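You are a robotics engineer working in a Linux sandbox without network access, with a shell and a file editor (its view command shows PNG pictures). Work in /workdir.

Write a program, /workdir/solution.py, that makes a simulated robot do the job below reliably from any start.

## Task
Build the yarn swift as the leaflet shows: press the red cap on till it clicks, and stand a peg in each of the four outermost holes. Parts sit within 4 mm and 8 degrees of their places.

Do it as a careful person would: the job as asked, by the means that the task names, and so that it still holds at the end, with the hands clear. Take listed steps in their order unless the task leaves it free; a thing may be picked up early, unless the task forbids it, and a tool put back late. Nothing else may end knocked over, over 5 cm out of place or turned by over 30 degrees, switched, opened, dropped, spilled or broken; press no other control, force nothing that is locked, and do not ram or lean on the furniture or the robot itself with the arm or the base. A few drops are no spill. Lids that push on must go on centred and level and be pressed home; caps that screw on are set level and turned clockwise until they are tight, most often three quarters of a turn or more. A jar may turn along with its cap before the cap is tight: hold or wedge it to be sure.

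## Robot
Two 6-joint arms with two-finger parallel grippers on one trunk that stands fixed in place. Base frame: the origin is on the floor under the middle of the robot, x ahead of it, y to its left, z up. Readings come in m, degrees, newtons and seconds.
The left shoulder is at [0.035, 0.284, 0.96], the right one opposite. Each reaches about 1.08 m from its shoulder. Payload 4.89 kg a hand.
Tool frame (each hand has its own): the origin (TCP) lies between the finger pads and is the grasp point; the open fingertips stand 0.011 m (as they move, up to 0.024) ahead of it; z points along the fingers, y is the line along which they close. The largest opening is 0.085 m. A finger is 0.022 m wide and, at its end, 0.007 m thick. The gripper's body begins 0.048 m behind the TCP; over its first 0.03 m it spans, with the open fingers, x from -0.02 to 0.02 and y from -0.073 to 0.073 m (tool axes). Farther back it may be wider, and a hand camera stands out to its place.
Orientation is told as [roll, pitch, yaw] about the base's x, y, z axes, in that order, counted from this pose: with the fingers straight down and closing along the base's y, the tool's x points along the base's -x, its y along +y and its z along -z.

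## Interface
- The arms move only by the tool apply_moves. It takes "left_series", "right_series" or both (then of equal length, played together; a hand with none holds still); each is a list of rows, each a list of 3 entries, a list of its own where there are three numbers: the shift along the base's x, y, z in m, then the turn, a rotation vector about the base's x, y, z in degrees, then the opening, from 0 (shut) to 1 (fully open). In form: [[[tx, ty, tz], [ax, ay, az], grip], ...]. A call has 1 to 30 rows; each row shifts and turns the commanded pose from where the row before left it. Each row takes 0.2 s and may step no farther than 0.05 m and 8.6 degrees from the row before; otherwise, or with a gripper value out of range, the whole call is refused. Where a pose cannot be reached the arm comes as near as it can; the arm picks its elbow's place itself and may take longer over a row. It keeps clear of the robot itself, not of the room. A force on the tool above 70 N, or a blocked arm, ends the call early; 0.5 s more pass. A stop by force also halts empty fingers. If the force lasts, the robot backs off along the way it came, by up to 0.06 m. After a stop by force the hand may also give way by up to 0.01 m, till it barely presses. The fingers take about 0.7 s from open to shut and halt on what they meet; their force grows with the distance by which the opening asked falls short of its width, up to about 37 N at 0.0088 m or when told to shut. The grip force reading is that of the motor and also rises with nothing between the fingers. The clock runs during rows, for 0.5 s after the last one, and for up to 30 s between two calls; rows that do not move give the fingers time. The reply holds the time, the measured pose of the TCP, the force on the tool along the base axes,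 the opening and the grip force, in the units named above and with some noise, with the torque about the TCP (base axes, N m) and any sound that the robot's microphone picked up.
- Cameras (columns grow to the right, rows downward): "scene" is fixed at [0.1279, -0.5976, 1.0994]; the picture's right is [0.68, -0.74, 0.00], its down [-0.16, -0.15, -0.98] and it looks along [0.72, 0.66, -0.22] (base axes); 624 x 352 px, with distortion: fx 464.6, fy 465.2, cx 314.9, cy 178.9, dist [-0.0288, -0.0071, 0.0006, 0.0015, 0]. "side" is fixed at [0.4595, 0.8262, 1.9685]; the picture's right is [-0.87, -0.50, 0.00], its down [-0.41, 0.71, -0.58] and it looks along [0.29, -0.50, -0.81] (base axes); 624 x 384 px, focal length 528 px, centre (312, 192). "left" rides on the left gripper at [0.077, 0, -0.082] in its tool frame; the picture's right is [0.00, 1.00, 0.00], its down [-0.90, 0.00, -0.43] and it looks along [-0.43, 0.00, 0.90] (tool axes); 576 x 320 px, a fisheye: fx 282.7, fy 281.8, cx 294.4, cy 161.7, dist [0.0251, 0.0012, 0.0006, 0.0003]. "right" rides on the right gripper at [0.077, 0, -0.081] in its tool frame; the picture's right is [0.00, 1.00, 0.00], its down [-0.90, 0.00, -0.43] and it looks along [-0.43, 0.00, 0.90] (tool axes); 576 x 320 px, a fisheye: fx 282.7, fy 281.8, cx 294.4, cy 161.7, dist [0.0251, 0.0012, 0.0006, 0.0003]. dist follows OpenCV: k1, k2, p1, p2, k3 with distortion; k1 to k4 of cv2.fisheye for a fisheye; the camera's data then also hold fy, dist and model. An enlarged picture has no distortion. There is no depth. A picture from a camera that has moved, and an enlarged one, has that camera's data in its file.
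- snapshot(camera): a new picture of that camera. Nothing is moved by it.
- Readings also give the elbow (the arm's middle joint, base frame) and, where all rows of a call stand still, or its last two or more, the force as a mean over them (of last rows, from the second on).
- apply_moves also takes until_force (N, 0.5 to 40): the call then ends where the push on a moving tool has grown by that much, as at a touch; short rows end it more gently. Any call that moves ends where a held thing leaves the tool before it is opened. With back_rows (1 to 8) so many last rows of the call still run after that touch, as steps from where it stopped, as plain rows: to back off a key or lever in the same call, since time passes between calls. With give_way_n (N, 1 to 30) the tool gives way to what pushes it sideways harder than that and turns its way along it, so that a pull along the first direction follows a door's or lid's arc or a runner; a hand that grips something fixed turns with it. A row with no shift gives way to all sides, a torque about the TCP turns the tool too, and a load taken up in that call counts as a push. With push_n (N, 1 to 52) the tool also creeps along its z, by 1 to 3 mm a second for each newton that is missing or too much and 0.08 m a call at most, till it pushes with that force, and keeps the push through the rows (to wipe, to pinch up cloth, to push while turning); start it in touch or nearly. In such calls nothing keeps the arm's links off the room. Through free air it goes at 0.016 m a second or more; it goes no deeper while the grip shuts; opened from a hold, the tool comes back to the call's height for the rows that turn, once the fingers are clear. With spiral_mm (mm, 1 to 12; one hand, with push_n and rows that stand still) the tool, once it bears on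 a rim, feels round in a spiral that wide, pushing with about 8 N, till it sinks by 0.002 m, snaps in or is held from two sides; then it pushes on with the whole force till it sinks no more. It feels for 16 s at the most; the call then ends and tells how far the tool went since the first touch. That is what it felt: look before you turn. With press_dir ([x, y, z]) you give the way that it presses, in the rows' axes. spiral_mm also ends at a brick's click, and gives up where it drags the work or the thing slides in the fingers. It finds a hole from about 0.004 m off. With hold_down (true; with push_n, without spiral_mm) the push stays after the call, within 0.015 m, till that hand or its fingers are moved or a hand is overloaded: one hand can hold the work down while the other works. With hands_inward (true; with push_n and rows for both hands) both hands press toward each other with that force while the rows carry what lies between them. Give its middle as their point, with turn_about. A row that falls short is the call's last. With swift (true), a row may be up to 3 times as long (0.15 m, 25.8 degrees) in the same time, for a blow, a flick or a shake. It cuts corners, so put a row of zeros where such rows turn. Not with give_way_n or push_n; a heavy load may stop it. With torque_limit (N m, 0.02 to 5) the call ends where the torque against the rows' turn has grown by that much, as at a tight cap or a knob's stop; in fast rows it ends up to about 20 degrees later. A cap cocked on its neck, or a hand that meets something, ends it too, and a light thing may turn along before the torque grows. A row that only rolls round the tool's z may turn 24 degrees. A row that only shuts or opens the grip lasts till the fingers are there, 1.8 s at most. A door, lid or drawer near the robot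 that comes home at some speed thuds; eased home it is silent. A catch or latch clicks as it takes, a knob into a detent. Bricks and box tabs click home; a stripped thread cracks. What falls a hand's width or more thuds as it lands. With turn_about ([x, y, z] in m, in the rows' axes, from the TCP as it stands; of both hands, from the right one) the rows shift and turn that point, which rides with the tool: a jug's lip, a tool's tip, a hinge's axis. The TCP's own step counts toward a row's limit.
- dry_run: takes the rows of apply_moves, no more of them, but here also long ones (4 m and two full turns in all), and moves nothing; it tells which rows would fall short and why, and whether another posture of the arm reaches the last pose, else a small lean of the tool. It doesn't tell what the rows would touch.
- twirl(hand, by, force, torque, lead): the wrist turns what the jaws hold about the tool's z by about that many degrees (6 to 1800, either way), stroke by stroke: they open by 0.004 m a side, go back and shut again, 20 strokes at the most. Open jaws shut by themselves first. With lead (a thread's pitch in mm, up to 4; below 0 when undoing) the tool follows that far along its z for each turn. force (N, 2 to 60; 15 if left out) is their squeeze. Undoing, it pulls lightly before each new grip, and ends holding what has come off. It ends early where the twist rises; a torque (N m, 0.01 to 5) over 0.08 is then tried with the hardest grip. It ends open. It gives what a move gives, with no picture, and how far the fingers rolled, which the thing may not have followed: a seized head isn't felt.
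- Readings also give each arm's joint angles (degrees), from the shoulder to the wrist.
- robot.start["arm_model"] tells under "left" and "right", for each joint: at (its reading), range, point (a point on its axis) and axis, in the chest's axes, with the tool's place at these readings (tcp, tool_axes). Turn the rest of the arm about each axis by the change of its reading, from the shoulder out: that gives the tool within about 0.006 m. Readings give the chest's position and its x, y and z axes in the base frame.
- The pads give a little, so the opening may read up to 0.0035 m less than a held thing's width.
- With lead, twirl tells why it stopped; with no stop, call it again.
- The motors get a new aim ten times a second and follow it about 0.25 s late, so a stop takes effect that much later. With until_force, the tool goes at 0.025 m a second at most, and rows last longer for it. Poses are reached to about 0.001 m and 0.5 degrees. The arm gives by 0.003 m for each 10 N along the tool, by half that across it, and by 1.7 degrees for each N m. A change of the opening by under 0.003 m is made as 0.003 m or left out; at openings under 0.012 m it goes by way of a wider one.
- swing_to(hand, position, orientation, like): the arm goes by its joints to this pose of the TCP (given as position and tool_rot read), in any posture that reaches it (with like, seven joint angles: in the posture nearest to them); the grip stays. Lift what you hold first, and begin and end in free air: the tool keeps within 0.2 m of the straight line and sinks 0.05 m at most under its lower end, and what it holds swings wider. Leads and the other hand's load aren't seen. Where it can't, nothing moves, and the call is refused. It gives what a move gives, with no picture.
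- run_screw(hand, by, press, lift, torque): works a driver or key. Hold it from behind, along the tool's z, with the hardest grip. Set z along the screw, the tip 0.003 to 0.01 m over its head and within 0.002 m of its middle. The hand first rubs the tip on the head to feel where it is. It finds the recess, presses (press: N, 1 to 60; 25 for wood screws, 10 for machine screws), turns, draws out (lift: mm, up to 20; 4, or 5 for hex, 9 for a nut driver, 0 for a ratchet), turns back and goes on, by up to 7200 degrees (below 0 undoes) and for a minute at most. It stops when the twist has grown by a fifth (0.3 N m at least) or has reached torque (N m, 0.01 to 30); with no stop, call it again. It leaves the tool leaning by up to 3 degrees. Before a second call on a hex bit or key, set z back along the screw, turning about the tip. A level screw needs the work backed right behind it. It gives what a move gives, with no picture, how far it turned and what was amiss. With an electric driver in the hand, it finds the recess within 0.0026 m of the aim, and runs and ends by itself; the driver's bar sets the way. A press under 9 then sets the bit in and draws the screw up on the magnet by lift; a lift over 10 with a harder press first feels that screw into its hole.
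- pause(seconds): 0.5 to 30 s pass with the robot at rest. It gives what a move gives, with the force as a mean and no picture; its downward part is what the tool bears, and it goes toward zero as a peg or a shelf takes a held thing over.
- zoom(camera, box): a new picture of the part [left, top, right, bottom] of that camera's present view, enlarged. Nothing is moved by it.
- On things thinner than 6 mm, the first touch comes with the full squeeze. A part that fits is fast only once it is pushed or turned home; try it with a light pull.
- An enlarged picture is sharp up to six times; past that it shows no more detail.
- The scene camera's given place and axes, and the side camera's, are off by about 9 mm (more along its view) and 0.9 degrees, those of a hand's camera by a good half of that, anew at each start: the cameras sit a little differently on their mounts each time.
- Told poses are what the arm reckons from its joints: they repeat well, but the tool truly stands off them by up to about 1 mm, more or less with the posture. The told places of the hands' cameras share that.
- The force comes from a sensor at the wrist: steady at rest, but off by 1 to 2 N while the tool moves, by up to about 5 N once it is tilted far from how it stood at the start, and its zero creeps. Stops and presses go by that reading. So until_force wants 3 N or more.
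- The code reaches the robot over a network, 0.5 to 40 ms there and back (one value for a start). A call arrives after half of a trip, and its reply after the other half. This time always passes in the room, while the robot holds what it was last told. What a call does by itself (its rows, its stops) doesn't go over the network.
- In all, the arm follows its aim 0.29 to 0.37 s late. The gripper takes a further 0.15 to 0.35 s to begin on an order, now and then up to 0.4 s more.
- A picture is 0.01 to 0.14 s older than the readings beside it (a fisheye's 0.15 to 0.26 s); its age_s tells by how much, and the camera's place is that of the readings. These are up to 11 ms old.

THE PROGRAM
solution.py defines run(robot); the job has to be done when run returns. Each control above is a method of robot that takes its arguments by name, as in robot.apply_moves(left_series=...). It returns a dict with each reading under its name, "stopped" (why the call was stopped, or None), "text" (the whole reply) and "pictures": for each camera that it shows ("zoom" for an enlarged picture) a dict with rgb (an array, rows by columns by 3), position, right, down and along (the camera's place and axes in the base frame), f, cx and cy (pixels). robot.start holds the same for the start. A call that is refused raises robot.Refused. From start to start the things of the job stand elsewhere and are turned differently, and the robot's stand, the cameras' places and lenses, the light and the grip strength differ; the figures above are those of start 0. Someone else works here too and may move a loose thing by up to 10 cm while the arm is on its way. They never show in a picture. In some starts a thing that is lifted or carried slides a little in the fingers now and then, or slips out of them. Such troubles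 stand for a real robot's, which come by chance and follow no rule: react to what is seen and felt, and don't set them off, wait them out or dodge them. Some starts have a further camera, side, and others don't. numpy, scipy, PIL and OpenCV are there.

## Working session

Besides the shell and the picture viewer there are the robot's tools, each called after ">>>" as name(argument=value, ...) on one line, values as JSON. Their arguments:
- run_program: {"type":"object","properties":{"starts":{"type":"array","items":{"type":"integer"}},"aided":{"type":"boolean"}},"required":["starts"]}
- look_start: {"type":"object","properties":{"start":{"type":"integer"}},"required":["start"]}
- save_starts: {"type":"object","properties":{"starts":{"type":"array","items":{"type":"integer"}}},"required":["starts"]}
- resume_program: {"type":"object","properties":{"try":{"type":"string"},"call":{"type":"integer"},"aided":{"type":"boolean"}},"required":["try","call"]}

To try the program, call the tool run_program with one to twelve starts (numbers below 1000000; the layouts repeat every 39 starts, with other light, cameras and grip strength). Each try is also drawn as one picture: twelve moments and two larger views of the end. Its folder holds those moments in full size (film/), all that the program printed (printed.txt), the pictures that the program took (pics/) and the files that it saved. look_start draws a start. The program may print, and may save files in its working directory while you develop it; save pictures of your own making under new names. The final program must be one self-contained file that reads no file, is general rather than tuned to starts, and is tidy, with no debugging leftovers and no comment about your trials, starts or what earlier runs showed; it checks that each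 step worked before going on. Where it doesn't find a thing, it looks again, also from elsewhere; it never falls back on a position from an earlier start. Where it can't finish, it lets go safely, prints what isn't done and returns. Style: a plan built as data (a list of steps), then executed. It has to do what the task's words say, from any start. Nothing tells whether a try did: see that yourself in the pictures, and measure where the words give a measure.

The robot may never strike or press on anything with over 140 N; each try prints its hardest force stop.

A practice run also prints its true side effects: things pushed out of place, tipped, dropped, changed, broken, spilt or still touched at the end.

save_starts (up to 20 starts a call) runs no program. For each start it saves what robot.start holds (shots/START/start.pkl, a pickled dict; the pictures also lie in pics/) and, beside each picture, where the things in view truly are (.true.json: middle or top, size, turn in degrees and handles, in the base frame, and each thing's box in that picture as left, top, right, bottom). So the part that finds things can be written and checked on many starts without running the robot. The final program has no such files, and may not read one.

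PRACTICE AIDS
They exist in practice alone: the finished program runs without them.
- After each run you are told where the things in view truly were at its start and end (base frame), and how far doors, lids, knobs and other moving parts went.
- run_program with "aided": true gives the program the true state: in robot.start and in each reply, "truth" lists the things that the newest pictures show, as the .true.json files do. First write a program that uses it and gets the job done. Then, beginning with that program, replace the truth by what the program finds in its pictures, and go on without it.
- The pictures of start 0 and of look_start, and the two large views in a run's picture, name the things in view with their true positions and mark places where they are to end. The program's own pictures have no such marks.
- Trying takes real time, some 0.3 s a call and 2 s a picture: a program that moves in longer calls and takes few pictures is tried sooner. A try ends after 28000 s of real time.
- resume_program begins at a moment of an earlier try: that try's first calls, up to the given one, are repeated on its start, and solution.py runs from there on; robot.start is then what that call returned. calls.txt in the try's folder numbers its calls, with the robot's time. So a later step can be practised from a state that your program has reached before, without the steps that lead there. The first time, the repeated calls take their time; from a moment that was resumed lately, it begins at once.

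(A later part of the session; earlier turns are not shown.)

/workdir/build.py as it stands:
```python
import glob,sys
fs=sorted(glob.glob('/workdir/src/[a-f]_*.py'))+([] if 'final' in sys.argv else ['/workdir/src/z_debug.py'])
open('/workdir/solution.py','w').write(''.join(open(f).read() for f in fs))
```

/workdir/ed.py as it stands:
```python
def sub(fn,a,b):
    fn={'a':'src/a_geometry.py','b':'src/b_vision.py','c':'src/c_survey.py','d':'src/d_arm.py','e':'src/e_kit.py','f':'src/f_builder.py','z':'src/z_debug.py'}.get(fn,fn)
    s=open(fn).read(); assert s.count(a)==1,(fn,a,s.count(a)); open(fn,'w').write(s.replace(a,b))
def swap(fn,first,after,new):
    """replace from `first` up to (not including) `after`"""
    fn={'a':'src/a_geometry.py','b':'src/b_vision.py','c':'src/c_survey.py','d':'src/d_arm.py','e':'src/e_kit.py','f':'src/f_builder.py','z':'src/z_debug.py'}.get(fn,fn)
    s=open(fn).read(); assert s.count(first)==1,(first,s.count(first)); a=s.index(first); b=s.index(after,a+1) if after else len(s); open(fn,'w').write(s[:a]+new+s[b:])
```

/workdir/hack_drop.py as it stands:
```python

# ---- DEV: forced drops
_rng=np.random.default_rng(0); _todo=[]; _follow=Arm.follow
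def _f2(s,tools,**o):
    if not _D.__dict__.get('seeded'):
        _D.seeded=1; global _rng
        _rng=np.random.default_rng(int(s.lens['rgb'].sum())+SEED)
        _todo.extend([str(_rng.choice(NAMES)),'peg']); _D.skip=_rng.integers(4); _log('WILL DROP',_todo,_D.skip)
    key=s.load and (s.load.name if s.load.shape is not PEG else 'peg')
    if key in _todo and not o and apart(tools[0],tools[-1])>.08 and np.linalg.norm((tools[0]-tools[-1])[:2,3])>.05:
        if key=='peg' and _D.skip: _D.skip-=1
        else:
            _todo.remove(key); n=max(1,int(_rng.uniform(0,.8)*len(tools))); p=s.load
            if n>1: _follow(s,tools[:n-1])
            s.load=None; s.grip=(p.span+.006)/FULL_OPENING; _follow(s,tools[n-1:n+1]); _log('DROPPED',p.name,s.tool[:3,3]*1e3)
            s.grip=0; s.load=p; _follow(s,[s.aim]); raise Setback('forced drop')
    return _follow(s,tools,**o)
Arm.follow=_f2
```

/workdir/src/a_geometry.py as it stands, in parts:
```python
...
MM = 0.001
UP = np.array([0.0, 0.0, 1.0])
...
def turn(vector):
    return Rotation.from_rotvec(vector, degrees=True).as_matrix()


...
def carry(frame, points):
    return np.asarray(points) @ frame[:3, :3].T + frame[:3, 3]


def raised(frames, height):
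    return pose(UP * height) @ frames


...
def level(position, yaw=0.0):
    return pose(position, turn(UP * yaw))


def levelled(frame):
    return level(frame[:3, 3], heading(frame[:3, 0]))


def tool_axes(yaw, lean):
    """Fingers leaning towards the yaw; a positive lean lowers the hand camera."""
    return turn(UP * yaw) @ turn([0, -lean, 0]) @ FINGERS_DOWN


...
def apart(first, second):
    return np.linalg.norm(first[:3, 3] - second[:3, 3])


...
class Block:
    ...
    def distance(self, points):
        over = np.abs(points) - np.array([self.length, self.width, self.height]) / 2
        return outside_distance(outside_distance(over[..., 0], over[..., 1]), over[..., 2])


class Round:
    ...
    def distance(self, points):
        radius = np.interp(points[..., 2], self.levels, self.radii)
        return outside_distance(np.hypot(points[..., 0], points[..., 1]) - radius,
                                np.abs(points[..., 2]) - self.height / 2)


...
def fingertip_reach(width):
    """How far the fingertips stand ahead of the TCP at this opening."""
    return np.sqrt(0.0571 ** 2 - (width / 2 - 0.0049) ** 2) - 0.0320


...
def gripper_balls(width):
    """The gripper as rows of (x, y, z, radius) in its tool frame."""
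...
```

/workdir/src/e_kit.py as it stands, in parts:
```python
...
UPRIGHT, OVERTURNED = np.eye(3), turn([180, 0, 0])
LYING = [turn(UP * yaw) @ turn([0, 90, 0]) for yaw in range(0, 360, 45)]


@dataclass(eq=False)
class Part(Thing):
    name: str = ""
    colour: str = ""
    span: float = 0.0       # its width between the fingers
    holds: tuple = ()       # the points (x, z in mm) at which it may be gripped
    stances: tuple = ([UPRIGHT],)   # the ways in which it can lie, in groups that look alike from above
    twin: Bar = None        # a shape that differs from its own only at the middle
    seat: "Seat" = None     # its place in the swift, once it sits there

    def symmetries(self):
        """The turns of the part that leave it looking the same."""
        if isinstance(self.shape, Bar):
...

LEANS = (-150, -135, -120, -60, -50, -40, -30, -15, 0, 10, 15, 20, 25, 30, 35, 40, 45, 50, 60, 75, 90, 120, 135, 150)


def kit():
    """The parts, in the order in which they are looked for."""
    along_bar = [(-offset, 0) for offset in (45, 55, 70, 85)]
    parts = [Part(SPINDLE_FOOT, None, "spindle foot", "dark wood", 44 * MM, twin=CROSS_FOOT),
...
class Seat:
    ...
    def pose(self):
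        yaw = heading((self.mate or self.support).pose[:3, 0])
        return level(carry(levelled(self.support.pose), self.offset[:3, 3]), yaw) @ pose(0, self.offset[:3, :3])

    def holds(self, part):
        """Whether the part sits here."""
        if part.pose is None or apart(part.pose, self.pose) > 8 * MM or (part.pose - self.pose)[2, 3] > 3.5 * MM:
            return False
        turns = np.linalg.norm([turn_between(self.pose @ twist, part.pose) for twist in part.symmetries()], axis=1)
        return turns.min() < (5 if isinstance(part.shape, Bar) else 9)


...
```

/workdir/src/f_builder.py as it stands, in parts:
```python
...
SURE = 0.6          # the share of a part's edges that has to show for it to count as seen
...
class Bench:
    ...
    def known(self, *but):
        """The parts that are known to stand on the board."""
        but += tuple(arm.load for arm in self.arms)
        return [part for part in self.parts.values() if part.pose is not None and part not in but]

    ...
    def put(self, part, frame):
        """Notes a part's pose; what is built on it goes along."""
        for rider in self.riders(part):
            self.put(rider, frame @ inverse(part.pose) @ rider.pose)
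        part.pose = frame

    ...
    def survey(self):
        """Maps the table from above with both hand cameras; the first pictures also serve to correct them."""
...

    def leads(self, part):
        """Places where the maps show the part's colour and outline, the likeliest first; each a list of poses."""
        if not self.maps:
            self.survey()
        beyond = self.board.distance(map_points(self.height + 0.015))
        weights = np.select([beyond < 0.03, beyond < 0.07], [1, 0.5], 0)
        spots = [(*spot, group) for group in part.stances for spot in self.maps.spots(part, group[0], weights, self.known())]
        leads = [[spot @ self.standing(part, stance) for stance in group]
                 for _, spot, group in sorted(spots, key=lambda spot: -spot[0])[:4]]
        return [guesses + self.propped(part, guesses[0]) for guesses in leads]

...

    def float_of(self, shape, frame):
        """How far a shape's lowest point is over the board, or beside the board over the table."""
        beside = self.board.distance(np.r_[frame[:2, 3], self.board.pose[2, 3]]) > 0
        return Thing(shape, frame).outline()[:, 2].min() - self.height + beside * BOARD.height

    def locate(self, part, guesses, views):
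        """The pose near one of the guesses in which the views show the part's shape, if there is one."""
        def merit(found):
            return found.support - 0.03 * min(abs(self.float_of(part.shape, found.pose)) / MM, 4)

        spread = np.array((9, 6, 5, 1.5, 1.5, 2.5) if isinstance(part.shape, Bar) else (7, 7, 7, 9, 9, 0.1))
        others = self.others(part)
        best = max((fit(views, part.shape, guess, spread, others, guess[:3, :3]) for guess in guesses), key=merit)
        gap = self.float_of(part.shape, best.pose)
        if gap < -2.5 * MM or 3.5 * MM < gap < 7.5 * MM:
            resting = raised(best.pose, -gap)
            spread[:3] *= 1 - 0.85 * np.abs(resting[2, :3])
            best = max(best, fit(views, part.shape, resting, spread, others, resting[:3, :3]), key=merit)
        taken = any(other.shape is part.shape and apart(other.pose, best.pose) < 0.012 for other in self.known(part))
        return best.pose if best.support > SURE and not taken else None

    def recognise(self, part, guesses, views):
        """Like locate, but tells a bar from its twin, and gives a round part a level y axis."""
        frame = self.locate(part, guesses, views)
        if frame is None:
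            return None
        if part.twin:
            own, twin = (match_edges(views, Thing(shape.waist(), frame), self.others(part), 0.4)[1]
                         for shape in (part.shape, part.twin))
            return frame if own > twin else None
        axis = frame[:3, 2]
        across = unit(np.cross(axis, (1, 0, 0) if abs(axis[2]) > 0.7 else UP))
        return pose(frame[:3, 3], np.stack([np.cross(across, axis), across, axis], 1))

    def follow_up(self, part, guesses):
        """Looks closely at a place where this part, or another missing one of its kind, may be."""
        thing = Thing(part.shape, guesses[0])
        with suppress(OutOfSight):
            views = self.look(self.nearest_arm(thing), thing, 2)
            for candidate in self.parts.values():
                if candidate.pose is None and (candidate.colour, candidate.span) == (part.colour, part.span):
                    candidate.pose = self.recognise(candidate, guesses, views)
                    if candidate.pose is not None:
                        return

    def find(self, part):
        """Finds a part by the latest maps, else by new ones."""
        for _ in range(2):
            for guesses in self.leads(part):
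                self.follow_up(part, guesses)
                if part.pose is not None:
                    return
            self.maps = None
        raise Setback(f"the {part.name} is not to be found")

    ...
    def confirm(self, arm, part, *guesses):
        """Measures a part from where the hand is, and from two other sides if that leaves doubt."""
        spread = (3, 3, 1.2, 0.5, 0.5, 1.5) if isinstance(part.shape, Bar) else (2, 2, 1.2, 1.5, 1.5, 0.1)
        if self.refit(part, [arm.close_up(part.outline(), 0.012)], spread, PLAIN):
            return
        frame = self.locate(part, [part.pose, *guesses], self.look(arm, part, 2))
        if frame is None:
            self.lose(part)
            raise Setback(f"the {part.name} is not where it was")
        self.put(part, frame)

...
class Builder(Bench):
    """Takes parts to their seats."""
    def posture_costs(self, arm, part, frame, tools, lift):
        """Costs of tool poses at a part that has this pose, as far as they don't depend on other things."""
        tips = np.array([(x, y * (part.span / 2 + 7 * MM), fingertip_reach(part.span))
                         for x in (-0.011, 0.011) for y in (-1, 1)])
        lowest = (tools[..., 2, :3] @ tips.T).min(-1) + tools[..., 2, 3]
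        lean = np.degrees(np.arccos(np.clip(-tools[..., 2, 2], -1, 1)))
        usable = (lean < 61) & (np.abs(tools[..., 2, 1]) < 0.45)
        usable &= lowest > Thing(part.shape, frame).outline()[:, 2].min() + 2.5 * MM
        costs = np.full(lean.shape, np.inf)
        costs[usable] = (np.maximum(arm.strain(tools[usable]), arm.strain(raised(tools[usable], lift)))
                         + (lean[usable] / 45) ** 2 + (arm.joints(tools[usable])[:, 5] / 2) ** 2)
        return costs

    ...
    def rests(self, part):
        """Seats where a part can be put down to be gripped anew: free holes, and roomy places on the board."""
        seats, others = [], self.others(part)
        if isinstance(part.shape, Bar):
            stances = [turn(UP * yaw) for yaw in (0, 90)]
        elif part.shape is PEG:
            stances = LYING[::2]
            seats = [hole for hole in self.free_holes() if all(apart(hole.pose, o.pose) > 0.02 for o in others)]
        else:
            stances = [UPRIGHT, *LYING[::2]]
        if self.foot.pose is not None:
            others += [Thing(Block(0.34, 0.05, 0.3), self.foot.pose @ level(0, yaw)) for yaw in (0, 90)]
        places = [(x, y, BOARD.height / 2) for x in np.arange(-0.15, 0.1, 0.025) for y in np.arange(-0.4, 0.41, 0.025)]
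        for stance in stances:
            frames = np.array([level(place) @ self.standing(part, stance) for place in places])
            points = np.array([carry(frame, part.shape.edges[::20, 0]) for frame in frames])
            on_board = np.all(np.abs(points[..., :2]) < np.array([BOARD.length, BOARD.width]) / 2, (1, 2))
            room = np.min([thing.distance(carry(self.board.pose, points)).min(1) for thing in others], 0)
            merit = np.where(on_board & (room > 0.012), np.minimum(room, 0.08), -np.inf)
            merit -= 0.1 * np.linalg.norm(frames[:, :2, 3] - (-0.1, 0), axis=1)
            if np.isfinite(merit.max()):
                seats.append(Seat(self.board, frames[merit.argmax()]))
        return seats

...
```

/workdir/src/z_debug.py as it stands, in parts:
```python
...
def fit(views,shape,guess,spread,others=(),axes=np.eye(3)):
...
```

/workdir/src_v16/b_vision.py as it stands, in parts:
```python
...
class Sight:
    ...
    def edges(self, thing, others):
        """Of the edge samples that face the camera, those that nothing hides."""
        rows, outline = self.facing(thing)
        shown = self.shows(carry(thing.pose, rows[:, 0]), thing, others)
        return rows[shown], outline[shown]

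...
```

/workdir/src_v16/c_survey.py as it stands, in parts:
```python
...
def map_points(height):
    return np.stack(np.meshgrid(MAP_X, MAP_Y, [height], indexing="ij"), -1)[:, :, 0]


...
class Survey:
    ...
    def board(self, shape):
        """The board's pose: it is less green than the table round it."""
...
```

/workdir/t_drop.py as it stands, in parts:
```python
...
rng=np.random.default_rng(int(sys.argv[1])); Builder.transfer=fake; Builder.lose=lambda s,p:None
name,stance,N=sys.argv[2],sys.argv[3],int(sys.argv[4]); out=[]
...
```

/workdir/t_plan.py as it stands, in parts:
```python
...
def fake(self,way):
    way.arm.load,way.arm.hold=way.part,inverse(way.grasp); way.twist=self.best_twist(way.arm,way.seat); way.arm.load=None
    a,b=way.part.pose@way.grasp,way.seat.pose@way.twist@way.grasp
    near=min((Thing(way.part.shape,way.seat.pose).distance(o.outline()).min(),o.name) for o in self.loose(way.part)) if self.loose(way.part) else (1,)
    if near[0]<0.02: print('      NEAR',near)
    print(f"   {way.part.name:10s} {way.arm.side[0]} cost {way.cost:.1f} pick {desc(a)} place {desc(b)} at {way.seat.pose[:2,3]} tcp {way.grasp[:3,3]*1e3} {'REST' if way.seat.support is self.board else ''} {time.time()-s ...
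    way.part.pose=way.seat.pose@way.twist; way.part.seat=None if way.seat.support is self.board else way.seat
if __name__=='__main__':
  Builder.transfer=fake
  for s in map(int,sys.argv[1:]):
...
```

```bash
cd /workdir && python3 - <<'E'
from ed import *
sub('e','''LYING = [turn(UP * yaw) @ turn([0, 90, 0]) for yaw in range(0, 360, 45)]
''','''LYING = [turn(UP * yaw) @ turn([0, 90, 0]) for yaw in range(0, 360, 45)]
LEANING = [turn(UP * yaw) @ turn([0, lean, 0]) for lean in (22, 68, 112, 150) for yaw in range(0, 360, 45)]
ON_EDGE = [turn([roll, 0, 0]) for roll in (90, -90)]
TIPPING = [turn([roll, 0, 0]) for roll in (48, -48)]    # a bar that is let go like this falls flat
LEANS = (-150, -135, -120, -60, -50, -40, -30, -15, 0, 10, 15, 20, 25, 30, 35, 40, 45, 50, 60, 75, 90, 120, 135, 150)
''')
sub('e','''

LEANS = (-150, -135, -120, -60, -50, -40, -30, -15, 0, 10, 15, 20, 25, 30, 35, 40, 45, 50, 60, 75, 90, 120, 135, 150)


def kit''','''

def kit''')
swap('e','    span: float = 0.0','def kit','''    girth: float = 0.0      # its width where it is gripped
    holds: tuple = ()       # the points (x, z in mm) at which it may be gripped
    stances: tuple = ([UPRIGHT],)   # the usual ways in which it lies, in groups that look alike from above
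    twin: Bar = None        # a shape that differs from its own only at the middle
    seat: "Seat" = None     # its place in the swift, once it sits there

    @property
    def is_bar(self):
        return isinstance(self.shape, Bar)

    @property
    def is_on_edge(self):
        return self.is_bar and self.pose is not None and abs(self.pose[2, 1]) > 0.55

    @property
    def span(self):
        """Its width between the fingers."""
        return self.shape.height if self.is_on_edge else self.girth

    def symmetries(self):
        """The turns of the part that leave it looking the same."""
        if self.is_bar:
            return np.array([level(0, 0), level(0, 180)])
        sides = (UPRIGHT, OVERTURNED) if np.ptp(self.shape.radii) == 0 else (UPRIGHT,)
        return np.array([level(0, yaw) @ pose(0, side) for yaw in range(0, 360, 15) for side in sides])

    def grips(self):
        """Tool poses in the part's frame, and costs that grow with a small pad contact or a long lever."""
        tip, balls = fingertip_reach(self.span), gripper_balls(self.span)
        pad = np.array(list(product(np.arange(-11, 12) * MM, [self.span / 2], tip - np.arange(37) * MM)))
        sides, rim = (ON_EDGE, self.girth / 2 - 6 * MM) if self.is_on_edge else ([UPRIGHT], 0)
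        tools, costs = [], []
        for side, (x, z), lean, bite in product(sides, self.holds, LEANS, range(-2, 17, 2)):
            axes = tool_axes(0, lean)
            tool = pose(0, side) @ pose((x * MM, 0, z * MM + rim) + (bite * MM - tip) * axes[:, 2], axes)
            contact = pad[self.shape.distance(carry(tool, pad)) < 0.15 * MM]
            body = carry(tool, balls[:, :3]) + np.array([-5, 0, 5])[:, None, None] * side[:, 2] * MM
            if len(contact) > 15 and np.min(self.shape.distance(body) - balls[:, 3]) > -0.2 * MM:
                tools.append(tool)
                costs.append(12 * MM / np.linalg.norm(contact.std(0)) + np.hypot(x, z) / 20)
        return np.array(tools), np.array(costs)


''')
sub('e','(5 if isinstance(part.shape, Bar) else 9)','(5 if part.is_bar else 9)')
swap('f','    def leads(self','    def float_of(self','''    def leads(self, part, odd_stances):
        """Places where the maps show the part's colour and outline, the likeliest first; each a list of poses."""
        if not self.maps:
            self.survey()
        beyond = self.board.distance(map_points(self.height + 0.015))
        weights = np.select([beyond < 0.03, beyond < 0.07], [1, 0.5], 0)
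        spots = [(score, spot, group + odd_stances) for group in part.stances
                 for score, spot in self.maps.spots(part, group[0], weights, self.known())]
        return [[base @ self.standing(part, stance) for base in (spot, *self.propped(part, spot)) for stance in group]
                for _, spot, group in sorted(spots, key=lambda spot: -spot[0])[:4]]

    def standing(self, part, stance):
        """The pose of a part that rests at the origin in this stance."""
        return pose(-UP * np.min(part.shape.edges[:, 0] @ stance[2]), stance)

    def propped(self, part, spot):
        """If a bar at this spot of the board would lie on other things: a list with the spot raised and pitched."""
        offsets, levels = np.linspace(-0.5, 0.5, 41) * part.shape.length, np.arange(0, 0.08, 2 * MM)
        columns = spot[:3, 3] + offsets[:, None, None] * spot[:3, 0] + levels[:, None] * UP
        filled = np.any([thing.distance(columns) < 0 for thing in (self.board, *self.others(part))], 0)
        pitches = np.arange(-25, 25.1, 0.5)
        lifts = ((filled * levels).max(1) + np.tan(np.radians(pitches))[:, None] * offsets).max(1)
        if not part.is_bar or lifts.min() < 4 * MM:
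            return []
        return [raised(spot, lifts.min()) @ pose(0, turn([0, pitches[lifts.argmin()], 0]))]

''')
swap('f','    def locate(self','    def recognise(self','''    def locate(self, part, guesses, views):
        """The pose near one of the guesses in which the views show the part's shape, if there is one."""
        def is_taken(frame):
            return any(other.shape is part.shape and apart(other.pose, frame) < 0.012 for other in self.known(part))

        def merit(found):
            return found.support - 0.03 * min(abs(self.float_of(part.shape, found.pose)) / MM, 4) - is_taken(found.pose)

        spread, others = np.array((9, 6, 5, 1.5, 1.5, 2.5) if part.is_bar else (8, 8, 8, 11, 11, 0.1)), self.others(part)
        best = max((fit(views, part.shape, guess, spread, others, guess[:3, :3]) for guess in guesses), key=merit)
        gap = self.float_of(part.shape, best.pose)
        if gap < -2.5 * MM or 3.5 * MM < gap < 7.5 * MM:
            resting = raised(best.pose, -gap)
            spread[:3] *= 1 - 0.85 * np.abs(resting[2, :3])
            best = max(best, fit(views, part.shape, resting, spread, others, resting[:3, :3]), key=merit)
        return best.pose if best.support > SURE and not is_taken(best.pose) else None

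''')
sub('f','''        """Finds a part by the latest maps, else by new ones."""
        for _ in range(2):
            for guesses in self.leads(part):''','''        """Finds a part by the latest maps, else by new ones and allowing that it has fallen askew."""
        for odd_stances in ([], ON_EDGE if part.is_bar else LEANING):
            for guesses in self.leads(part, odd_stances):''')
sub('f','(candidate.colour, candidate.span) == (part.colour, part.span)','(candidate.colour, candidate.girth) == (part.colour, part.girth)')
sub('f','(3, 3, 1.2, 0.5, 0.5, 1.5) if isinstance(part.shape, Bar) else','(3, 3, 1.2, 0.5, 0.5, 1.5) if part.is_bar else')
sub('f','usable = (lean < 61) & (np.abs(tools[..., 2, 1]) < 0.45)','usable = (lean < 61) & ((np.abs(tools[..., 2, 1]) < 0.45) | part.is_on_edge)')
sub('f','''        if isinstance(part.shape, Bar):
            stances = [turn(UP * yaw) for yaw in (0, 90)]''','''        if part.is_bar:
            stances = [turn(UP * yaw) @ side for yaw in (0, 90) for side in (TIPPING if part.is_on_edge else [UPRIGHT])]''')
E
grep -n "isinstance" src/[a-f]*.py; cat t_drop.py
```

```text
src/e_kit.py:41:        return isinstance(self.shape, Bar)
exec(open('t_plan.py').read().split("if __name__")[0])
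# parts in random dropped stances: can the planner get them to their seats?
import io,contextlib
rng=np.random.default_rng(int(sys.argv[1])); Builder.transfer=fake; Builder.lose=lambda s,p:None
name,stance,N=sys.argv[2],sys.argv[3],int(sys.argv[4]); out=[]
for k in range(N):
    s=int(rng.integers(20)); b=world(s); b.t=time.time()
    steps=[st for st in PLAN[3:-3] if st.action is not Builder.press_cap]
    idx=[i for i,st in enumerate(steps) if st.details==((name,) if name!='peg' else (4,))][0]
    with contextlib.redirect_stdout(io.StringIO()):
        for st in steps[:idx]:
            for _ in range(4):
                if not st.is_done(b,*st.details): st.action(b,*st.details)
    part=b.parts[name] if name!='peg' else [p for p in b.pegs if not p.seat][0]; p0=part.pose[:3,3].copy()
    S=dict(over=OVERTURNED,lying=LYING[0],side=turn([90,0,0]),up=UPRIGHT)[stance]
    while True:
        xy=p0[:2]+rng.normal(size=2)*.05+rng.random()*(b.foot.pose[:2,3]-p0[:2])*.5
        yaw=rng.uniform(-180,180) if not isinstance(part.shape,Bar) else heading(part.pose[:3,0])+rng.normal()*15
        on=b.board.distance(np.r_[xy,.745][None])[0]<0
        P=level((*xy,.749 if on else .741),yaw)@b.standing(part,S)
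        if min(o.distance(Thing(part.shape,P).outline()).min() for o in b.others(part))>.002: break
    part.pose=P; st=steps[idx]; buf=io.StringIO(); n=0
    try:
        with contextlib.redirect_stdout(buf):
            while not st.is_done(b,*st.details) and n<6: st.action(b,*st.details); n+=1
        res=n if st.is_done(b,*st.details) else 'LOOP'
    except Setback as e: res=f'FAIL{n}'
    out.append(res)
    if isinstance(res,str) and len(sys.argv)>5: print(s,np.round(xy,3),round(yaw),res,'rel',np.round(xy-b.foot.pose[:2,3],3)); print(buf.getvalue()[:400],end='')
print(name,stance,out)
```

```bash
cd /workdir && python3 - <<'E'
from ed import *
sub('t_plan.py',"else way.seat\n","else way.seat\n    if way.part.is_on_edge: P=levelled(way.part.pose); P[2,3]=.749+way.part.shape.height/2; way.part.pose=P\n")
sub('t_drop.py',"PLAN[3:-3] if st.action is not Builder.press_cap]","PLAN[3:-3] if st.action not in (Builder.press_cap,Builder.align_rotor)]")
sub('t_drop.py',"side=turn([90,0,0])","side=turn([rng.choice([90,-90]),0,0]),cham=turn([0,129,0])")
sub('t_drop.py',"    out.append(res)\n","    out.append(res)\n    if len(sys.argv)>6: print(buf.getvalue())\n")
sub('t_drop.py',"Builder.lose=lambda s,p:None","Builder.lose=lambda s,p:None\nBuilder.swing_rotor=lambda s,a:s.put(s.rotor[0],s.rotor[0].pose@level(0,a))")
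sub('t_map.py',"PLAN[3:-3] if st.action is not Builder.press_cap]","PLAN[3:-3] if st.action not in (Builder.press_cap,Builder.align_rotor)]")
E
(timeout 500 python3 t_drop.py 1 "lower arm" side 8 v v > tmp/d1.txt 2>&1; timeout 300 python3 t_drop.py 1 "cap" cham 12 v > tmp/d2.txt 2>&1 ) & timeout 500 python3 t_drop.py 1 "cross foot" side 8 v v; wait; cat tmp/d1.txt tmp/d2.txt
```

```text
   cross foot l cost 5.1 pick y-0 l-0 place y-0 l-42 at [0.81 0.25] tcp [ 45.   -36.37   0.  ] REST 4.6s
   cross foot l cost 4.1 pick y-0 l10 place y45 l10 at [0.83 0.04] tcp [47.51 -0.   14.26]  0.3s

   cross foot l cost 5.0 pick y7 l-0 place y-0 l-42 at [0.81 0.25] tcp [ 45.   -36.37   0.  ] REST 4.4s
   cross foot l cost 4.1 pick y-0 l10 place y45 l10 at [0.83 0.04] tcp [47.51 -0.   14.26]  0.2s

   cross foot l cost 6.6 pick y-145 l-0 place y-0 l-42 at [0.86 0.3 ] tcp [-45.    36.37   0.  ] REST 6.1s
   cross foot l cost 4.1 pick y0 l10 place y45 l10 at [0.89 0.1 ] tcp [-47.51   0.    14.26]  0.3s

   cross foot l cost 7.5 pick y10 l15 place y180 l44 at [0.81 0.3 ] tcp [-51.31 -39.54   0.  ] REST 5.5s
   cross foot l cost 4.1 pick y-0 l10 place y45 l10 at [0.83 0.1 ] tcp [47.51 -0.   14.26]  0.2s

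   cross foot l cost 5.0 pick y3 lnan place y-0 l-42 at [0.81 0.25] tcp [ 45.   -36.37   0.  ] REST 3.5s
   cross foot l cost 4.1 pick y-0 l10 place y45 l10 at [0.83 0.04] tcp [47.51 -0.   14.26]  0.4s

   cross foot l cost 5.5 pick y-99 l-0 place y-0 l-42 at [0.81 0.25] tcp [-45.    36.37   0.  ] REST 8.8s
   cross foot l cost 4.1 pick y0 l10 place y45 l10 at [0.83 0.04] tcp [-47.51   0.    14.26]  0.3s

   cross foot l cost 9.9 pick y5 l10 place y180 l43 at [0.86 0.2 ] tcp [-48.88 -38.03   0.  ] REST 3.9s
   cross foot r cost 5.0 pick y-0 l30 place y45 l30 at [ 0.89 -0.01] tcp [53.24 -0.   14.27]  0.2s

   cross foot l cost 5.6 pick y-104 l-0 place y-0 l-42 at [0.81 0.25] tcp [-45.    36.37   0.  ] REST 8.3s
   cross foot l cost 4.1 pick y0 l10 place y45 l10 at [0.83 0.04] tcp [-47.51   0.    14.26]  0.2s

cross foot side [2, 2, 2, 2, 2, 2, 2, 2]
   lower arm  l cost 8.4 pick y14 l15 place y180 l44 at [0.84 0.25] tcp [-51.46 -33.1    0.  ] REST 2.8s
   lower arm  l cost 4.2 pick y-0 l-0 place y-45 l-0 at [0.83 0.04] tcp [45.  -0.  18.2]  0.3s

   lower arm  l cost 5.1 pick y-4 l-0 place y-0 l-42 at [0.84 0.25] tcp [-45.    31.95   0.  ] REST 2.7s
   lower arm  l cost 4.2 pick y0 l-0 place y-45 l-0 at [0.83 0.04] tcp [-45.    0.   18.2]  0.2s

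   lower arm  l cost 5.1 pick y-2 l-0 place y-0 l-42 at [0.84 0.25] tcp [-45.    31.95   0.  ] REST 2.9s
   lower arm  l cost 4.2 pick y0 l-0 place y-45 l-0 at [0.83 0.04] tcp [-45.    0.   18.2]  0.3s

   lower arm  l cost 5.1 pick y10 l-0 place y-0 l-42 at [0.84 0.25] tcp [-45.    31.95   0.  ] REST 2.6s
   lower arm  l cost 4.2 pick y0 l-0 place y-45 l-0 at [0.83 0.04] tcp [-45.    0.   18.2]  0.2s

   lower arm  l cost 5.2 pick y2 l-0 place y-0 l-42 at [0.84 0.2 ] tcp [-45.    31.95   0.  ] REST 2.8s
   lower arm  l cost 4.2 pick y0 l-0 place y-45 l-0 at [ 0.83 -0.01] tcp [-45.    0.   18.2]  0.3s

   lower arm  l cost 8.3 pick y-1 l15 place y180 l44 at [0.84 0.25] tcp [-51.46 -33.1    0.  ] REST 2.3s
   lower arm  l cost 4.2 pick y-0 l-0 place y-45 l-0 at [0.83 0.04] tcp [45.  -0.  18.2]  0.2s

   lower arm  l cost 8.8 pick y-167 l-15 place y-0 l-44 at [0.89 0.2 ] tcp [ 38.54 -33.1    0.  ] REST 1.9s
   lower arm  l cost 4.3 pick y-0 l10 place y-45 l10 at [ 0.89 -0.01] tcp [48.51 -0.   19.89]  0.2s

   lower arm  l cost 8.4 pick y-19 l15 place y180 l44 at [0.84 0.25] tcp [-51.46 -33.1    0.  ] REST 1.9s
   lower arm  l cost 4.2 pick y-0 l-0 place y-45 l-0 at [0.83 0.04] tcp [45.  -0.  18.2]  0.2s

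lower arm side [2, 2, 2, 2, 2, 2, 2, 2]
<string>:16: RuntimeWarning: invalid value encountered in arccos
cap cham [2, 2, 3, 2, 2, 2, 2, 2, 2, 2, 2, 2]<string>:16: RuntimeWarning: invalid value encountered in arccos
```

```bash
cd /workdir && python3 build.py; echo "SEED=1; NAMES=['cap','cap','collar','collar','hub','cross foot','upper arm']" >> solution.py; cat hack_drop.py >> solution.py
```

```text
(no output)
```

>>> run_program(starts=[78,79,84,86,91,92,93,94,95,96,97], aided=true)

```text
start 78: the program ran to its end; ended at 772 s after 365 calls; force stops 0; side effects: none; picture: runs/019_start78/film.png
truly, at the start (base frame, m): cross foot middle [0.875, 0.335, 0.763], turned 0.0 degrees; swift hub middle [0.932, -0.288, 0.764], turned 162.0 degrees; brass collar middle [0.711, -0.158, 0.757], turned -136.0 degrees; swift arm middle [0.9, 0.413, 0.768], turned 0.0 degrees; swift arm middle [0.9, 0.477, 0.768], turned 0.0 degrees; yarn peg middle [0.875, -0.13, 0.803], turned -90.0 degrees; yarn peg middle [0.875, -0.18, 0.803], turned -90.0 degrees; yarn peg middle [0.875, -0.23, 0.803], turned -90.0 degrees; yarn peg middle [0.875, -0.28, 0.803], turned -90.0 degrees; spindle cap middle [0.909, -0.067, 0.76], turned 50.0 degrees; spindle foot middle [0.885, 0.095, 0.802], turned -45.0 degrees; yarn swift project board middle [0.89, 0.095, 0.753], turned -90.0 degrees
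truly, at the end (base frame, m): cross foot middle [0.885, 0.095, 0.763], turned 45.0 degrees; swift hub middle [0.885, 0.095, 0.792], turned 99.0 degrees; brass collar middle [0.885, 0.095, 0.833], turned -150.0 degrees; swift arm middle [0.885, 0.096, 0.816], turned -45.0 degrees; swift arm middle [0.885, 0.095, 0.816], turned 45.0 degrees; yarn peg middle [0.779, -0.01, 0.861], turned -153.0 degrees; yarn peg middle [0.992, 0.201, 0.861], turned -57.0 degrees; yarn peg middle [0.779, 0.203, 0.861], turned -60.0 degrees; yarn peg middle [0.99, -0.011, 0.861], turned -89.0 degrees; spindle cap middle [0.885, 0.095, 0.853], turned 42.0 degrees
slide the hub on: the hub left the fingers
stand peg 1: the peg 4 left the fingers
The yarn swift is built.

start 79: the program ran to its end; ended at 908 s after 366 calls; force stops 0; side effects: none; picture: runs/019_start79/film.png
truly, at the start (base frame, m): cross foot middle [0.772, 0.224, 0.763], turned 166.0 degrees; swift hub middle [0.635, -0.164, 0.761], turned -131.0 degrees; brass collar middle [0.765, -0.166, 0.757], turned -74.0 degrees; swift arm middle [0.85, 0.363, 0.768], turned 0.0 degrees; swift arm middle [0.85, 0.427, 0.768], turned 0.0 degrees; yarn peg middle [0.825, -0.18, 0.803], turned -90.0 degrees; yarn peg middle [0.825, -0.23, 0.803], turned -90.0 degrees; yarn peg middle [0.825, -0.28, 0.803], turned -90.0 degrees; yarn peg middle [0.825, -0.33, 0.803], turned -90.0 degrees; spindle cap middle [0.874, -0.342, 0.76], turned -138.0 degrees; spindle foot middle [0.835, 0.045, 0.802], turned -45.0 degrees; yarn swift project board middle [0.84, 0.045, 0.753], turned -90.0 degrees
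truly, at the end (base frame, m): cross foot middle [0.836, 0.045, 0.763], turned -135.0 degrees; swift hub middle [0.836, 0.045, 0.792], turned -150.0 degrees; brass collar middle [0.841, -0.016, 0.757], turned 176.0 degrees; swift arm middle [0.836, 0.045, 0.816], turned -45.0 degrees; swift arm middle [0.836, 0.044, 0.816], turned 45.0 degrees; yarn peg middle [0.825, -0.18, 0.803], turned -90.0 degrees; yarn peg middle [0.825, -0.23, 0.803], turned -90.0 degrees; yarn peg middle [0.825, -0.28, 0.803], turned -90.0 degrees; yarn peg middle [0.825, -0.33, 0.803], turned -90.0 degrees; spindle cap middle [0.874, -0.342, 0.76], turned -138.0 degrees
slot the second arm into it: the upper arm left the fingers
slide the collar on: the collar left the fingers
slide the collar on: there is no way to grip the collar
slide the collar on: there is no way to grip the collar
slide the collar on: there is no way to grip the collar
slide the collar on: there is no way to grip the collar
slide the collar on: there is no way to grip the collar
slide the collar on: there is no way to grip the collar
slide the collar on: there is no way to grip the collar
Not done: slide the collar on; set the cap on; press the cap till it clicks; stand peg 1; stand peg 2; stand peg 3; stand peg 4; look over the finished swift; take the hands away

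start 84: the program ran to its end; ended at 913 s after 421 calls; force stops 0; side effects: none; picture: runs/019_start84/film.png
truly, at the start (base frame, m): cross foot middle [0.737, 0.23, 0.762], turned -17.0 degrees; swift hub middle [0.898, -0.135, 0.764], turned 59.0 degrees; brass collar middle [0.764, -0.34, 0.757], turned 123.0 degrees; swift arm middle [0.85, 0.363, 0.768], turned 0.0 degrees; swift arm middle [0.85, 0.427, 0.768], turned 0.0 degrees; yarn peg middle [0.825, -0.18, 0.803], turned -90.0 degrees; yarn peg middle [0.825, -0.23, 0.803], turned -90.0 degrees; yarn peg middle [0.825, -0.28, 0.803], turned -90.0 degrees; yarn peg middle [0.825, -0.33, 0.803], turned -90.0 degrees; spindle cap middle [0.652, -0.299, 0.76], turned 93.0 degrees; spindle foot middle [0.835, 0.045, 0.802], turned -45.0 degrees; yarn swift project board middle [0.84, 0.045, 0.753], turned -90.0 degrees
truly, at the end (base frame, m): cross foot middle [0.835, 0.045, 0.763], turned 45.0 degrees; swift hub middle [0.833, 0.045, 0.792], turned 88.0 degrees; brass collar middle [0.834, 0.045, 0.833], turned -149.0 degrees; swift arm middle [0.834, 0.045, 0.816], turned -45.0 degrees; swift arm middle [0.834, 0.045, 0.816], turned 45.0 degrees; yarn peg middle [0.939, 0.151, 0.861], turned -60.0 degrees; yarn peg middle [0.728, -0.063, 0.861], turned -86.0 degrees; yarn peg middle [0.728, 0.151, 0.861], turned -73.0 degrees; yarn peg middle [0.939, -0.062, 0.861], turned -88.0 degrees; spindle cap middle [0.834, 0.045, 0.853], turned 175.0 degrees
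slide the collar on: the collar left the fingers
set the cap on: the cap left the fingers
set the cap on: the cap is not where it was
stand peg 1: the peg 2 left the fingers
The yarn swift is built.

start 86: the program ran to its end; ended at 977 s after 443 calls; force stops 0; side effects: none; picture: runs/019_start86/film.png
truly, at the start (base frame, m): cross foot middle [0.756, 0.207, 0.762], turned -176.0 degrees; swift hub middle [0.891, -0.182, 0.764], turned 38.0 degrees; brass collar middle [0.663, -0.279, 0.757], turned 90.0 degrees; swift arm middle [0.85, 0.313, 0.768], turned 0.0 degrees; swift arm middle [0.85, 0.377, 0.768], turned 0.0 degrees; yarn peg middle [0.825, -0.23, 0.803], turned -90.0 degrees; yarn peg middle [0.825, -0.28, 0.803], turned -90.0 degrees; yarn peg middle [0.825, -0.33, 0.803], turned -90.0 degrees; yarn peg middle [0.825, -0.38, 0.803], turned -90.0 degrees; spindle cap middle [0.779, -0.186, 0.76], turned 78.0 degrees
truly, at the end (base frame, m): cross foot middle [0.835, -0.004, 0.763], turned -135.0 degrees; swift hub middle [0.835, -0.004, 0.792], turned 53.0 degrees; brass collar middle [0.834, -0.004, 0.833], turned 97.0 degrees; swift arm middle [0.834, -0.004, 0.816], turned -46.0 degrees; swift arm middle [0.834, -0.004, 0.816], turned 43.0 degrees; yarn peg middle [0.944, 0.098, 0.861], turned -60.0 degrees; yarn peg middle [0.725, -0.106, 0.861], turned 129.0 degrees; yarn peg middle [0.938, -0.112, 0.861], turned -64.0 degrees; yarn peg middle [0.73, 0.105, 0.861], turned -62.0 degrees; spindle cap middle [0.834, -0.004, 0.853], turned 92.0 degrees
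slot the second arm into it: the upper arm left the fingers
slide the collar on: the collar left the fingers
stand peg 2: the peg 2 left the fingers
stand peg 4: the peg 2 lies badly in the fingers
The yarn swift is built.

start 91: the program ran to its end; ended at 745 s after 353 calls; force stops 0; side effects: none; picture: runs/019_start91/film.png
truly, at the start (base frame, m): cross foot middle [0.802, 0.161, 0.762], turned -9.0 degrees; swift hub middle [0.965, -0.346, 0.764], turned -4.0 degrees; brass collar middle [0.867, -0.432, 0.757], turned -159.0 degrees; swift arm middle [0.9, 0.313, 0.768], turned 0.0 degrees; swift arm middle [0.9, 0.377, 0.768], turned 0.0 degrees; yarn peg middle [0.875, -0.23, 0.803], turned -90.0 degrees; yarn peg middle [0.875, -0.28, 0.803], turned -90.0 degrees; yarn peg middle [0.875, -0.33, 0.803], turned -90.0 degrees; yarn peg middle [0.875, -0.38, 0.803], turned -90.0 degrees; spindle cap middle [0.811, -0.16, 0.76], turned -80.0 degrees; spindle foot middle [0.885, -0.005, 0.802], turned -45.0 degrees
truly, at the end (base frame, m): cross foot middle [0.883, -0.006, 0.763], turned 45.0 degrees; swift hub middle [0.882, -0.006, 0.792], turned -18.0 degrees; brass collar middle [0.882, -0.005, 0.833], turned -158.0 degrees; swift arm middle [0.883, -0.006, 0.816], turned -45.0 degrees; swift arm middle [0.883, -0.006, 0.816], turned 45.0 degrees; yarn peg middle [0.989, 0.101, 0.861], turned -80.0 degrees; yarn peg middle [0.989, -0.112, 0.861], turned -58.0 degrees; yarn peg middle [0.777, 0.1, 0.861], turned -47.0 degrees; yarn peg middle [0.777, -0.111, 0.861], turned -169.0 degrees; spindle cap middle [0.883, -0.006, 0.853], turned -140.0 degrees
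slide the collar on: the collar left the fingers
stand peg 4: the peg 4 left the fingers
The yarn swift is built.

start 92: the program ran to its end; ended at 2149 s after 858 calls; force stops 0; side effects: swift peg2 on the floor; picture: runs/019_start92/film.png
truly, at the start (base frame, m): cross foot middle [0.876, 0.276, 0.763], turned 12.0 degrees; swift hub middle [0.832, -0.389, 0.764], turned 129.0 degrees; brass collar middle [0.874, -0.286, 0.757], turned 165.0 degrees; swift arm middle [0.85, 0.363, 0.768], turned 0.0 degrees; swift arm middle [0.85, 0.427, 0.768], turned 0.0 degrees; yarn peg middle [0.825, -0.18, 0.803], turned -90.0 degrees; yarn peg middle [0.825, -0.23, 0.803], turned -90.0 degrees; yarn peg middle [0.825, -0.28, 0.803], turned -90.0 degrees; yarn peg middle [0.825, -0.33, 0.803], turned -90.0 degrees; spindle cap middle [0.708, -0.096, 0.76], turned -107.0 degrees
truly, at the end (base frame, m): cross foot middle [0.836, 0.045, 0.763], turned 45.0 degrees; swift hub middle [0.835, 0.046, 0.792], turned -140.0 degrees; brass collar middle [0.835, 0.045, 0.833], turned -149.0 degrees; swift arm middle [0.835, 0.045, 0.816], turned -45.0 degrees; swift arm middle [0.835, 0.046, 0.816], turned 45.0 degrees; yarn peg middle [0.94, 0.152, 0.861], turned -72.0 degrees; yarn peg middle [0.729, 0.152, 0.861], turned -92.0 degrees; yarn peg middle [0.332, -0.16, 0.009], turned 81.0 degrees; yarn peg middle [0.94, -0.061, 0.861], turned -88.0 degrees; spindle cap middle [0.835, 0.045, 0.853], turned -131.0 degrees
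slide the collar on: the collar left the fingers
stand peg 3: the peg 3 left the fingers
stand peg 3: the peg 3 is not to be found
stand peg 3: the peg 3 is not to be found
stand peg 4: there is no way to grip the peg 3
stand peg 4: the peg 3 is not to be found
stand peg 4: the peg 3 is not to be found
stand peg 4: the peg 3 is not to be found
stand peg 4: the peg 3 is not to be found
stand peg 4: there is no way to grip the peg 3
stand peg 4: the peg 3 is not to be found
stand peg 4: the peg 3 is not to be found
Not done: stand peg 4; look over the finished swift; take the hands away

start 93: the program ran to its end; ended at 742 s after 344 calls; force stops 0; side effects: none; picture: runs/019_start93/film.png
truly, at the start (base frame, m): cross foot middle [0.762, 0.24, 0.763], turned 169.0 degrees; swift hub middle [0.638, -0.253, 0.761], turned 142.0 degrees; brass collar middle [0.714, -0.119, 0.757], turned -42.0 degrees; swift arm middle [0.85, 0.363, 0.768], turned 0.0 degrees; swift arm middle [0.85, 0.427, 0.768], turned 0.0 degrees; yarn peg middle [0.825, -0.18, 0.803], turned -90.0 degrees; yarn peg middle [0.825, -0.23, 0.803], turned -90.0 degrees; yarn peg middle [0.825, -0.28, 0.803], turned -90.0 degrees; yarn peg middle [0.825, -0.33, 0.803], turned -90.0 degrees; spindle cap middle [0.797, -0.107, 0.76], turned 89.0 degrees
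truly, at the end (base frame, m): cross foot middle [0.835, 0.046, 0.763], turned -135.0 degrees; swift hub middle [0.834, 0.045, 0.792], turned 144.0 degrees; brass collar middle [0.835, 0.045, 0.833], turned -27.0 degrees; swift arm middle [0.835, 0.046, 0.816], turned -45.0 degrees; swift arm middle [0.834, 0.046, 0.816], turned 45.0 degrees; yarn peg middle [0.729, -0.06, 0.861], turned 170.0 degrees; yarn peg middle [0.94, 0.152, 0.861], turned -60.0 degrees; yarn peg middle [0.941, -0.06, 0.861], turned -62.0 degrees; yarn peg middle [0.728, 0.151, 0.861], turned -60.0 degrees; spindle cap middle [0.835, 0.045, 0.853], turned 105.0 degrees
slot the cross foot into the spindle foot: the cross foot left the fingers
stand peg 1: the peg 3 left the fingers
The yarn swift is built.

start 94: the program ran to its end; ended at 1018 s after 584 calls; force stops 0; side effects: none; picture: runs/019_start94/film.png
truly, at the start (base frame, m): cross foot middle [0.929, 0.245, 0.763], turned 178.0 degrees; swift hub middle [0.747, -0.101, 0.764], turned -49.0 degrees; brass collar middle [0.724, -0.026, 0.757], turned -51.0 degrees; swift arm middle [0.9, 0.413, 0.768], turned 0.0 degrees; swift arm middle [0.9, 0.477, 0.768], turned 0.0 degrees; yarn peg middle [0.875, -0.13, 0.803], turned -90.0 degrees; yarn peg middle [0.875, -0.18, 0.803], turned -90.0 degrees; yarn peg middle [0.875, -0.23, 0.803], turned -90.0 degrees; yarn peg middle [0.875, -0.28, 0.803], turned -90.0 degrees; spindle cap middle [0.937, -0.086, 0.76], turned -31.0 degrees; spindle foot middle [0.885, 0.095, 0.802], turned -45.0 degrees; yarn swift project board middle [0.89, 0.095, 0.753], turned -90.0 degrees
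truly, at the end (base frame, m): cross foot middle [0.864, 0.295, 0.763], turned 180.0 degrees; swift hub middle [0.747, -0.101, 0.764], turned -49.0 degrees; brass collar middle [0.724, -0.026, 0.757], turned -51.0 degrees; swift arm middle [0.9, 0.413, 0.768], turned 0.0 degrees; swift arm middle [0.9, 0.477, 0.768], turned 0.0 degrees; yarn peg middle [0.875, -0.13, 0.803], turned -90.0 degrees; yarn peg middle [0.875, -0.18, 0.803], turned -90.0 degrees; yarn peg middle [0.875, -0.23, 0.803], turned -90.0 degrees; yarn peg middle [0.875, -0.28, 0.803], turned -90.0 degrees; spindle cap middle [0.937, -0.086, 0.76], turned -31.0 degrees
slot the cross foot into the spindle foot: the cross foot left the fingers
slot the cross foot into the spindle foot: the cross foot is not to be made out in the fingers
slot the cross foot into the spindle foot: the cross foot is not to be found
slot the cross foot into the spindle foot: the cross foot is not to be found
slot the cross foot into the spindle foot: the cross foot is not to be found
slot the cross foot into the spindle foot: the cross foot is not to be found
slot the cross foot into the spindle foot: the cross foot is not to be found
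slot the cross foot into the spindle foot: the cross foot is not to be found
Not done: slot the cross foot into the spindle foot; slide the hub on; lay the first arm on, notch up; slot the second arm into it; slide the collar on; set the cap on; press the cap till it clicks; bring the arms near the feet; stand peg 1; stand peg 2; stand peg 3; stand peg 4; leave the arms over the feet; look over the finished swift; take the hands away

start 95: the program ran to its end; ended at 815 s after 357 calls; force stops 0; side effects: none; picture: runs/019_start95/film.png
truly, at the start (base frame, m): cross foot middle [0.66, -0.003, 0.763], turned -100.0 degrees; swift hub middle [0.662, -0.295, 0.764], turned -112.0 degrees; brass collar middle [0.927, -0.232, 0.757], turned 33.0 degrees; swift arm middle [0.85, 0.363, 0.768], turned 0.0 degrees; swift arm middle [0.85, 0.427, 0.768], turned 0.0 degrees; yarn peg middle [0.825, -0.18, 0.803], turned -90.0 degrees; yarn peg middle [0.825, -0.23, 0.803], turned -90.0 degrees; yarn peg middle [0.825, -0.28, 0.803], turned -90.0 degrees; yarn peg middle [0.825, -0.33, 0.803], turned -90.0 degrees; spindle cap middle [0.778, -0.347, 0.76], turned 69.0 degrees; spindle foot middle [0.835, 0.045, 0.802], turned -45.0 degrees; yarn swift project board middle [0.84, 0.045, 0.753], turned -90.0 degrees
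truly, at the end (base frame, m): cross foot middle [0.835, 0.045, 0.763], turned -135.0 degrees; swift hub middle [0.834, 0.045, 0.792], turned -97.0 degrees; brass collar middle [0.835, 0.045, 0.833], turned 32.0 degrees; swift arm middle [0.835, 0.044, 0.816], turned -44.0 degrees; swift arm middle [0.835, 0.044, 0.816], turned 45.0 degrees; yarn peg middle [0.942, 0.149, 0.861], turned -73.0 degrees; yarn peg middle [0.727, 0.149, 0.861], turned -59.0 degrees; yarn peg middle [0.942, -0.061, 0.861], turned -87.0 degrees; yarn peg middle [0.728, -0.062, 0.861], turned 107.0 degrees; spindle cap middle [0.835, 0.045, 0.853], turned 103.0 degrees
set the cap on: the cap left the fingers
stand peg 2: the peg 4 left the fingers
The yarn swift is built.

start 96: the program ran to its end; ended at 938 s after 485 calls; force stops 0; side effects: none; picture: runs/019_start96/film.png
truly, at the start (base frame, m): cross foot middle [0.841, 0.28, 0.763], turned -164.0 degrees; swift hub middle [0.778, -0.059, 0.764], turned -55.0 degrees; brass collar middle [0.945, -0.163, 0.757], turned -88.0 degrees; swift arm middle [0.9, 0.413, 0.768], turned 0.0 degrees; swift arm middle [0.9, 0.477, 0.768], turned 0.0 degrees; yarn peg middle [0.875, -0.13, 0.803], turned -90.0 degrees; yarn peg middle [0.875, -0.18, 0.803], turned -90.0 degrees; yarn peg middle [0.875, -0.23, 0.803], turned -90.0 degrees; yarn peg middle [0.875, -0.28, 0.803], turned -90.0 degrees; spindle cap middle [0.762, -0.23, 0.76], turned -34.0 degrees
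truly, at the end (base frame, m): cross foot middle [0.885, 0.095, 0.763], turned -135.0 degrees; swift hub middle [0.886, 0.095, 0.792], turned -40.0 degrees; brass collar middle [0.886, 0.094, 0.833], turned -103.0 degrees; swift arm middle [0.886, 0.095, 0.816], turned -45.0 degrees; swift arm middle [0.885, 0.095, 0.816], turned 45.0 degrees; yarn peg middle [1.039, 0.072, 0.758], turned 129.0 degrees; yarn peg middle [0.875, -0.18, 0.803], turned -90.0 degrees; yarn peg middle [0.875, -0.23, 0.803], turned -90.0 degrees; yarn peg middle [0.875, -0.28, 0.803], turned -90.0 degrees; spindle cap middle [0.886, 0.094, 0.853], turned -3.0 degrees
slide the collar on: the collar left the fingers
stand peg 1: the peg 3 left the fingers
stand peg 1: the peg 3 is not to be found
stand peg 1: the peg 3 is not to be found
stand peg 1: the peg 3 is not to be found
stand peg 1: the peg 3 is not to be found
stand peg 1: the peg 3 is not to be found
stand peg 1: the peg 3 is not to be found
stand peg 1: the peg 3 is not to be found
Not done: stand peg 1; stand peg 2; stand peg 3; stand peg 4; look over the finished swift; take the hands away

start 97: the program ran to its end; ended at 985 s after 481 calls; force stops 0; side effects: none; picture: runs/019_start97/film.png
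truly, at the start (base frame, m): cross foot middle [0.875, 0.235, 0.763], turned 0.0 degrees; swift hub middle [0.941, -0.253, 0.764], turned 41.0 degrees; brass collar middle [0.726, -0.168, 0.757], turned 119.0 degrees; swift arm middle [0.9, 0.313, 0.768], turned 0.0 degrees; swift arm middle [0.9, 0.377, 0.768], turned 0.0 degrees; yarn peg middle [0.875, -0.23, 0.803], turned -90.0 degrees; yarn peg middle [0.875, -0.28, 0.803], turned -90.0 degrees; yarn peg middle [0.875, -0.33, 0.803], turned -90.0 degrees; yarn peg middle [0.875, -0.38, 0.803], turned -90.0 degrees; spindle cap middle [0.674, -0.374, 0.753], turned 98.0 degrees
truly, at the end (base frame, m): cross foot middle [0.884, -0.005, 0.763], turned 46.0 degrees; swift hub middle [0.884, -0.005, 0.792], turned 72.0 degrees; brass collar middle [0.726, -0.168, 0.757], turned 119.0 degrees; swift arm middle [0.884, -0.004, 0.82], turned -41.0 degrees; swift arm middle [0.885, 0.147, 0.795], turned 28.0 degrees; yarn peg middle [0.875, -0.23, 0.803], turned -90.0 degrees; yarn peg middle [0.875, -0.28, 0.803], turned -90.0 degrees; yarn peg middle [0.875, -0.33, 0.803], turned -90.0 degrees; yarn peg middle [0.875, -0.38, 0.803], turned -90.0 degrees; spindle cap middle [0.674, -0.374, 0.753], turned 98.0 degrees
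slot the second arm into it: the upper arm left the fingers
slot the second arm into it: the upper arm is not to be found
slot the second arm into it: the upper arm is not to be found
slot the second arm into it: the upper arm is not to be found
slot the second arm into it: the upper arm is not to be found
slot the second arm into it: the swift is not where it was
slot the second arm into it: the swift is not where it was
slot the second arm into it: the swift is not where it was
Not done: slot the second arm into it; slide the collar on; set the cap on; press the cap till it clicks; stand peg 1; stand peg 2; stand peg 3; stand peg 4; look over the finished swift; take the hands away
```

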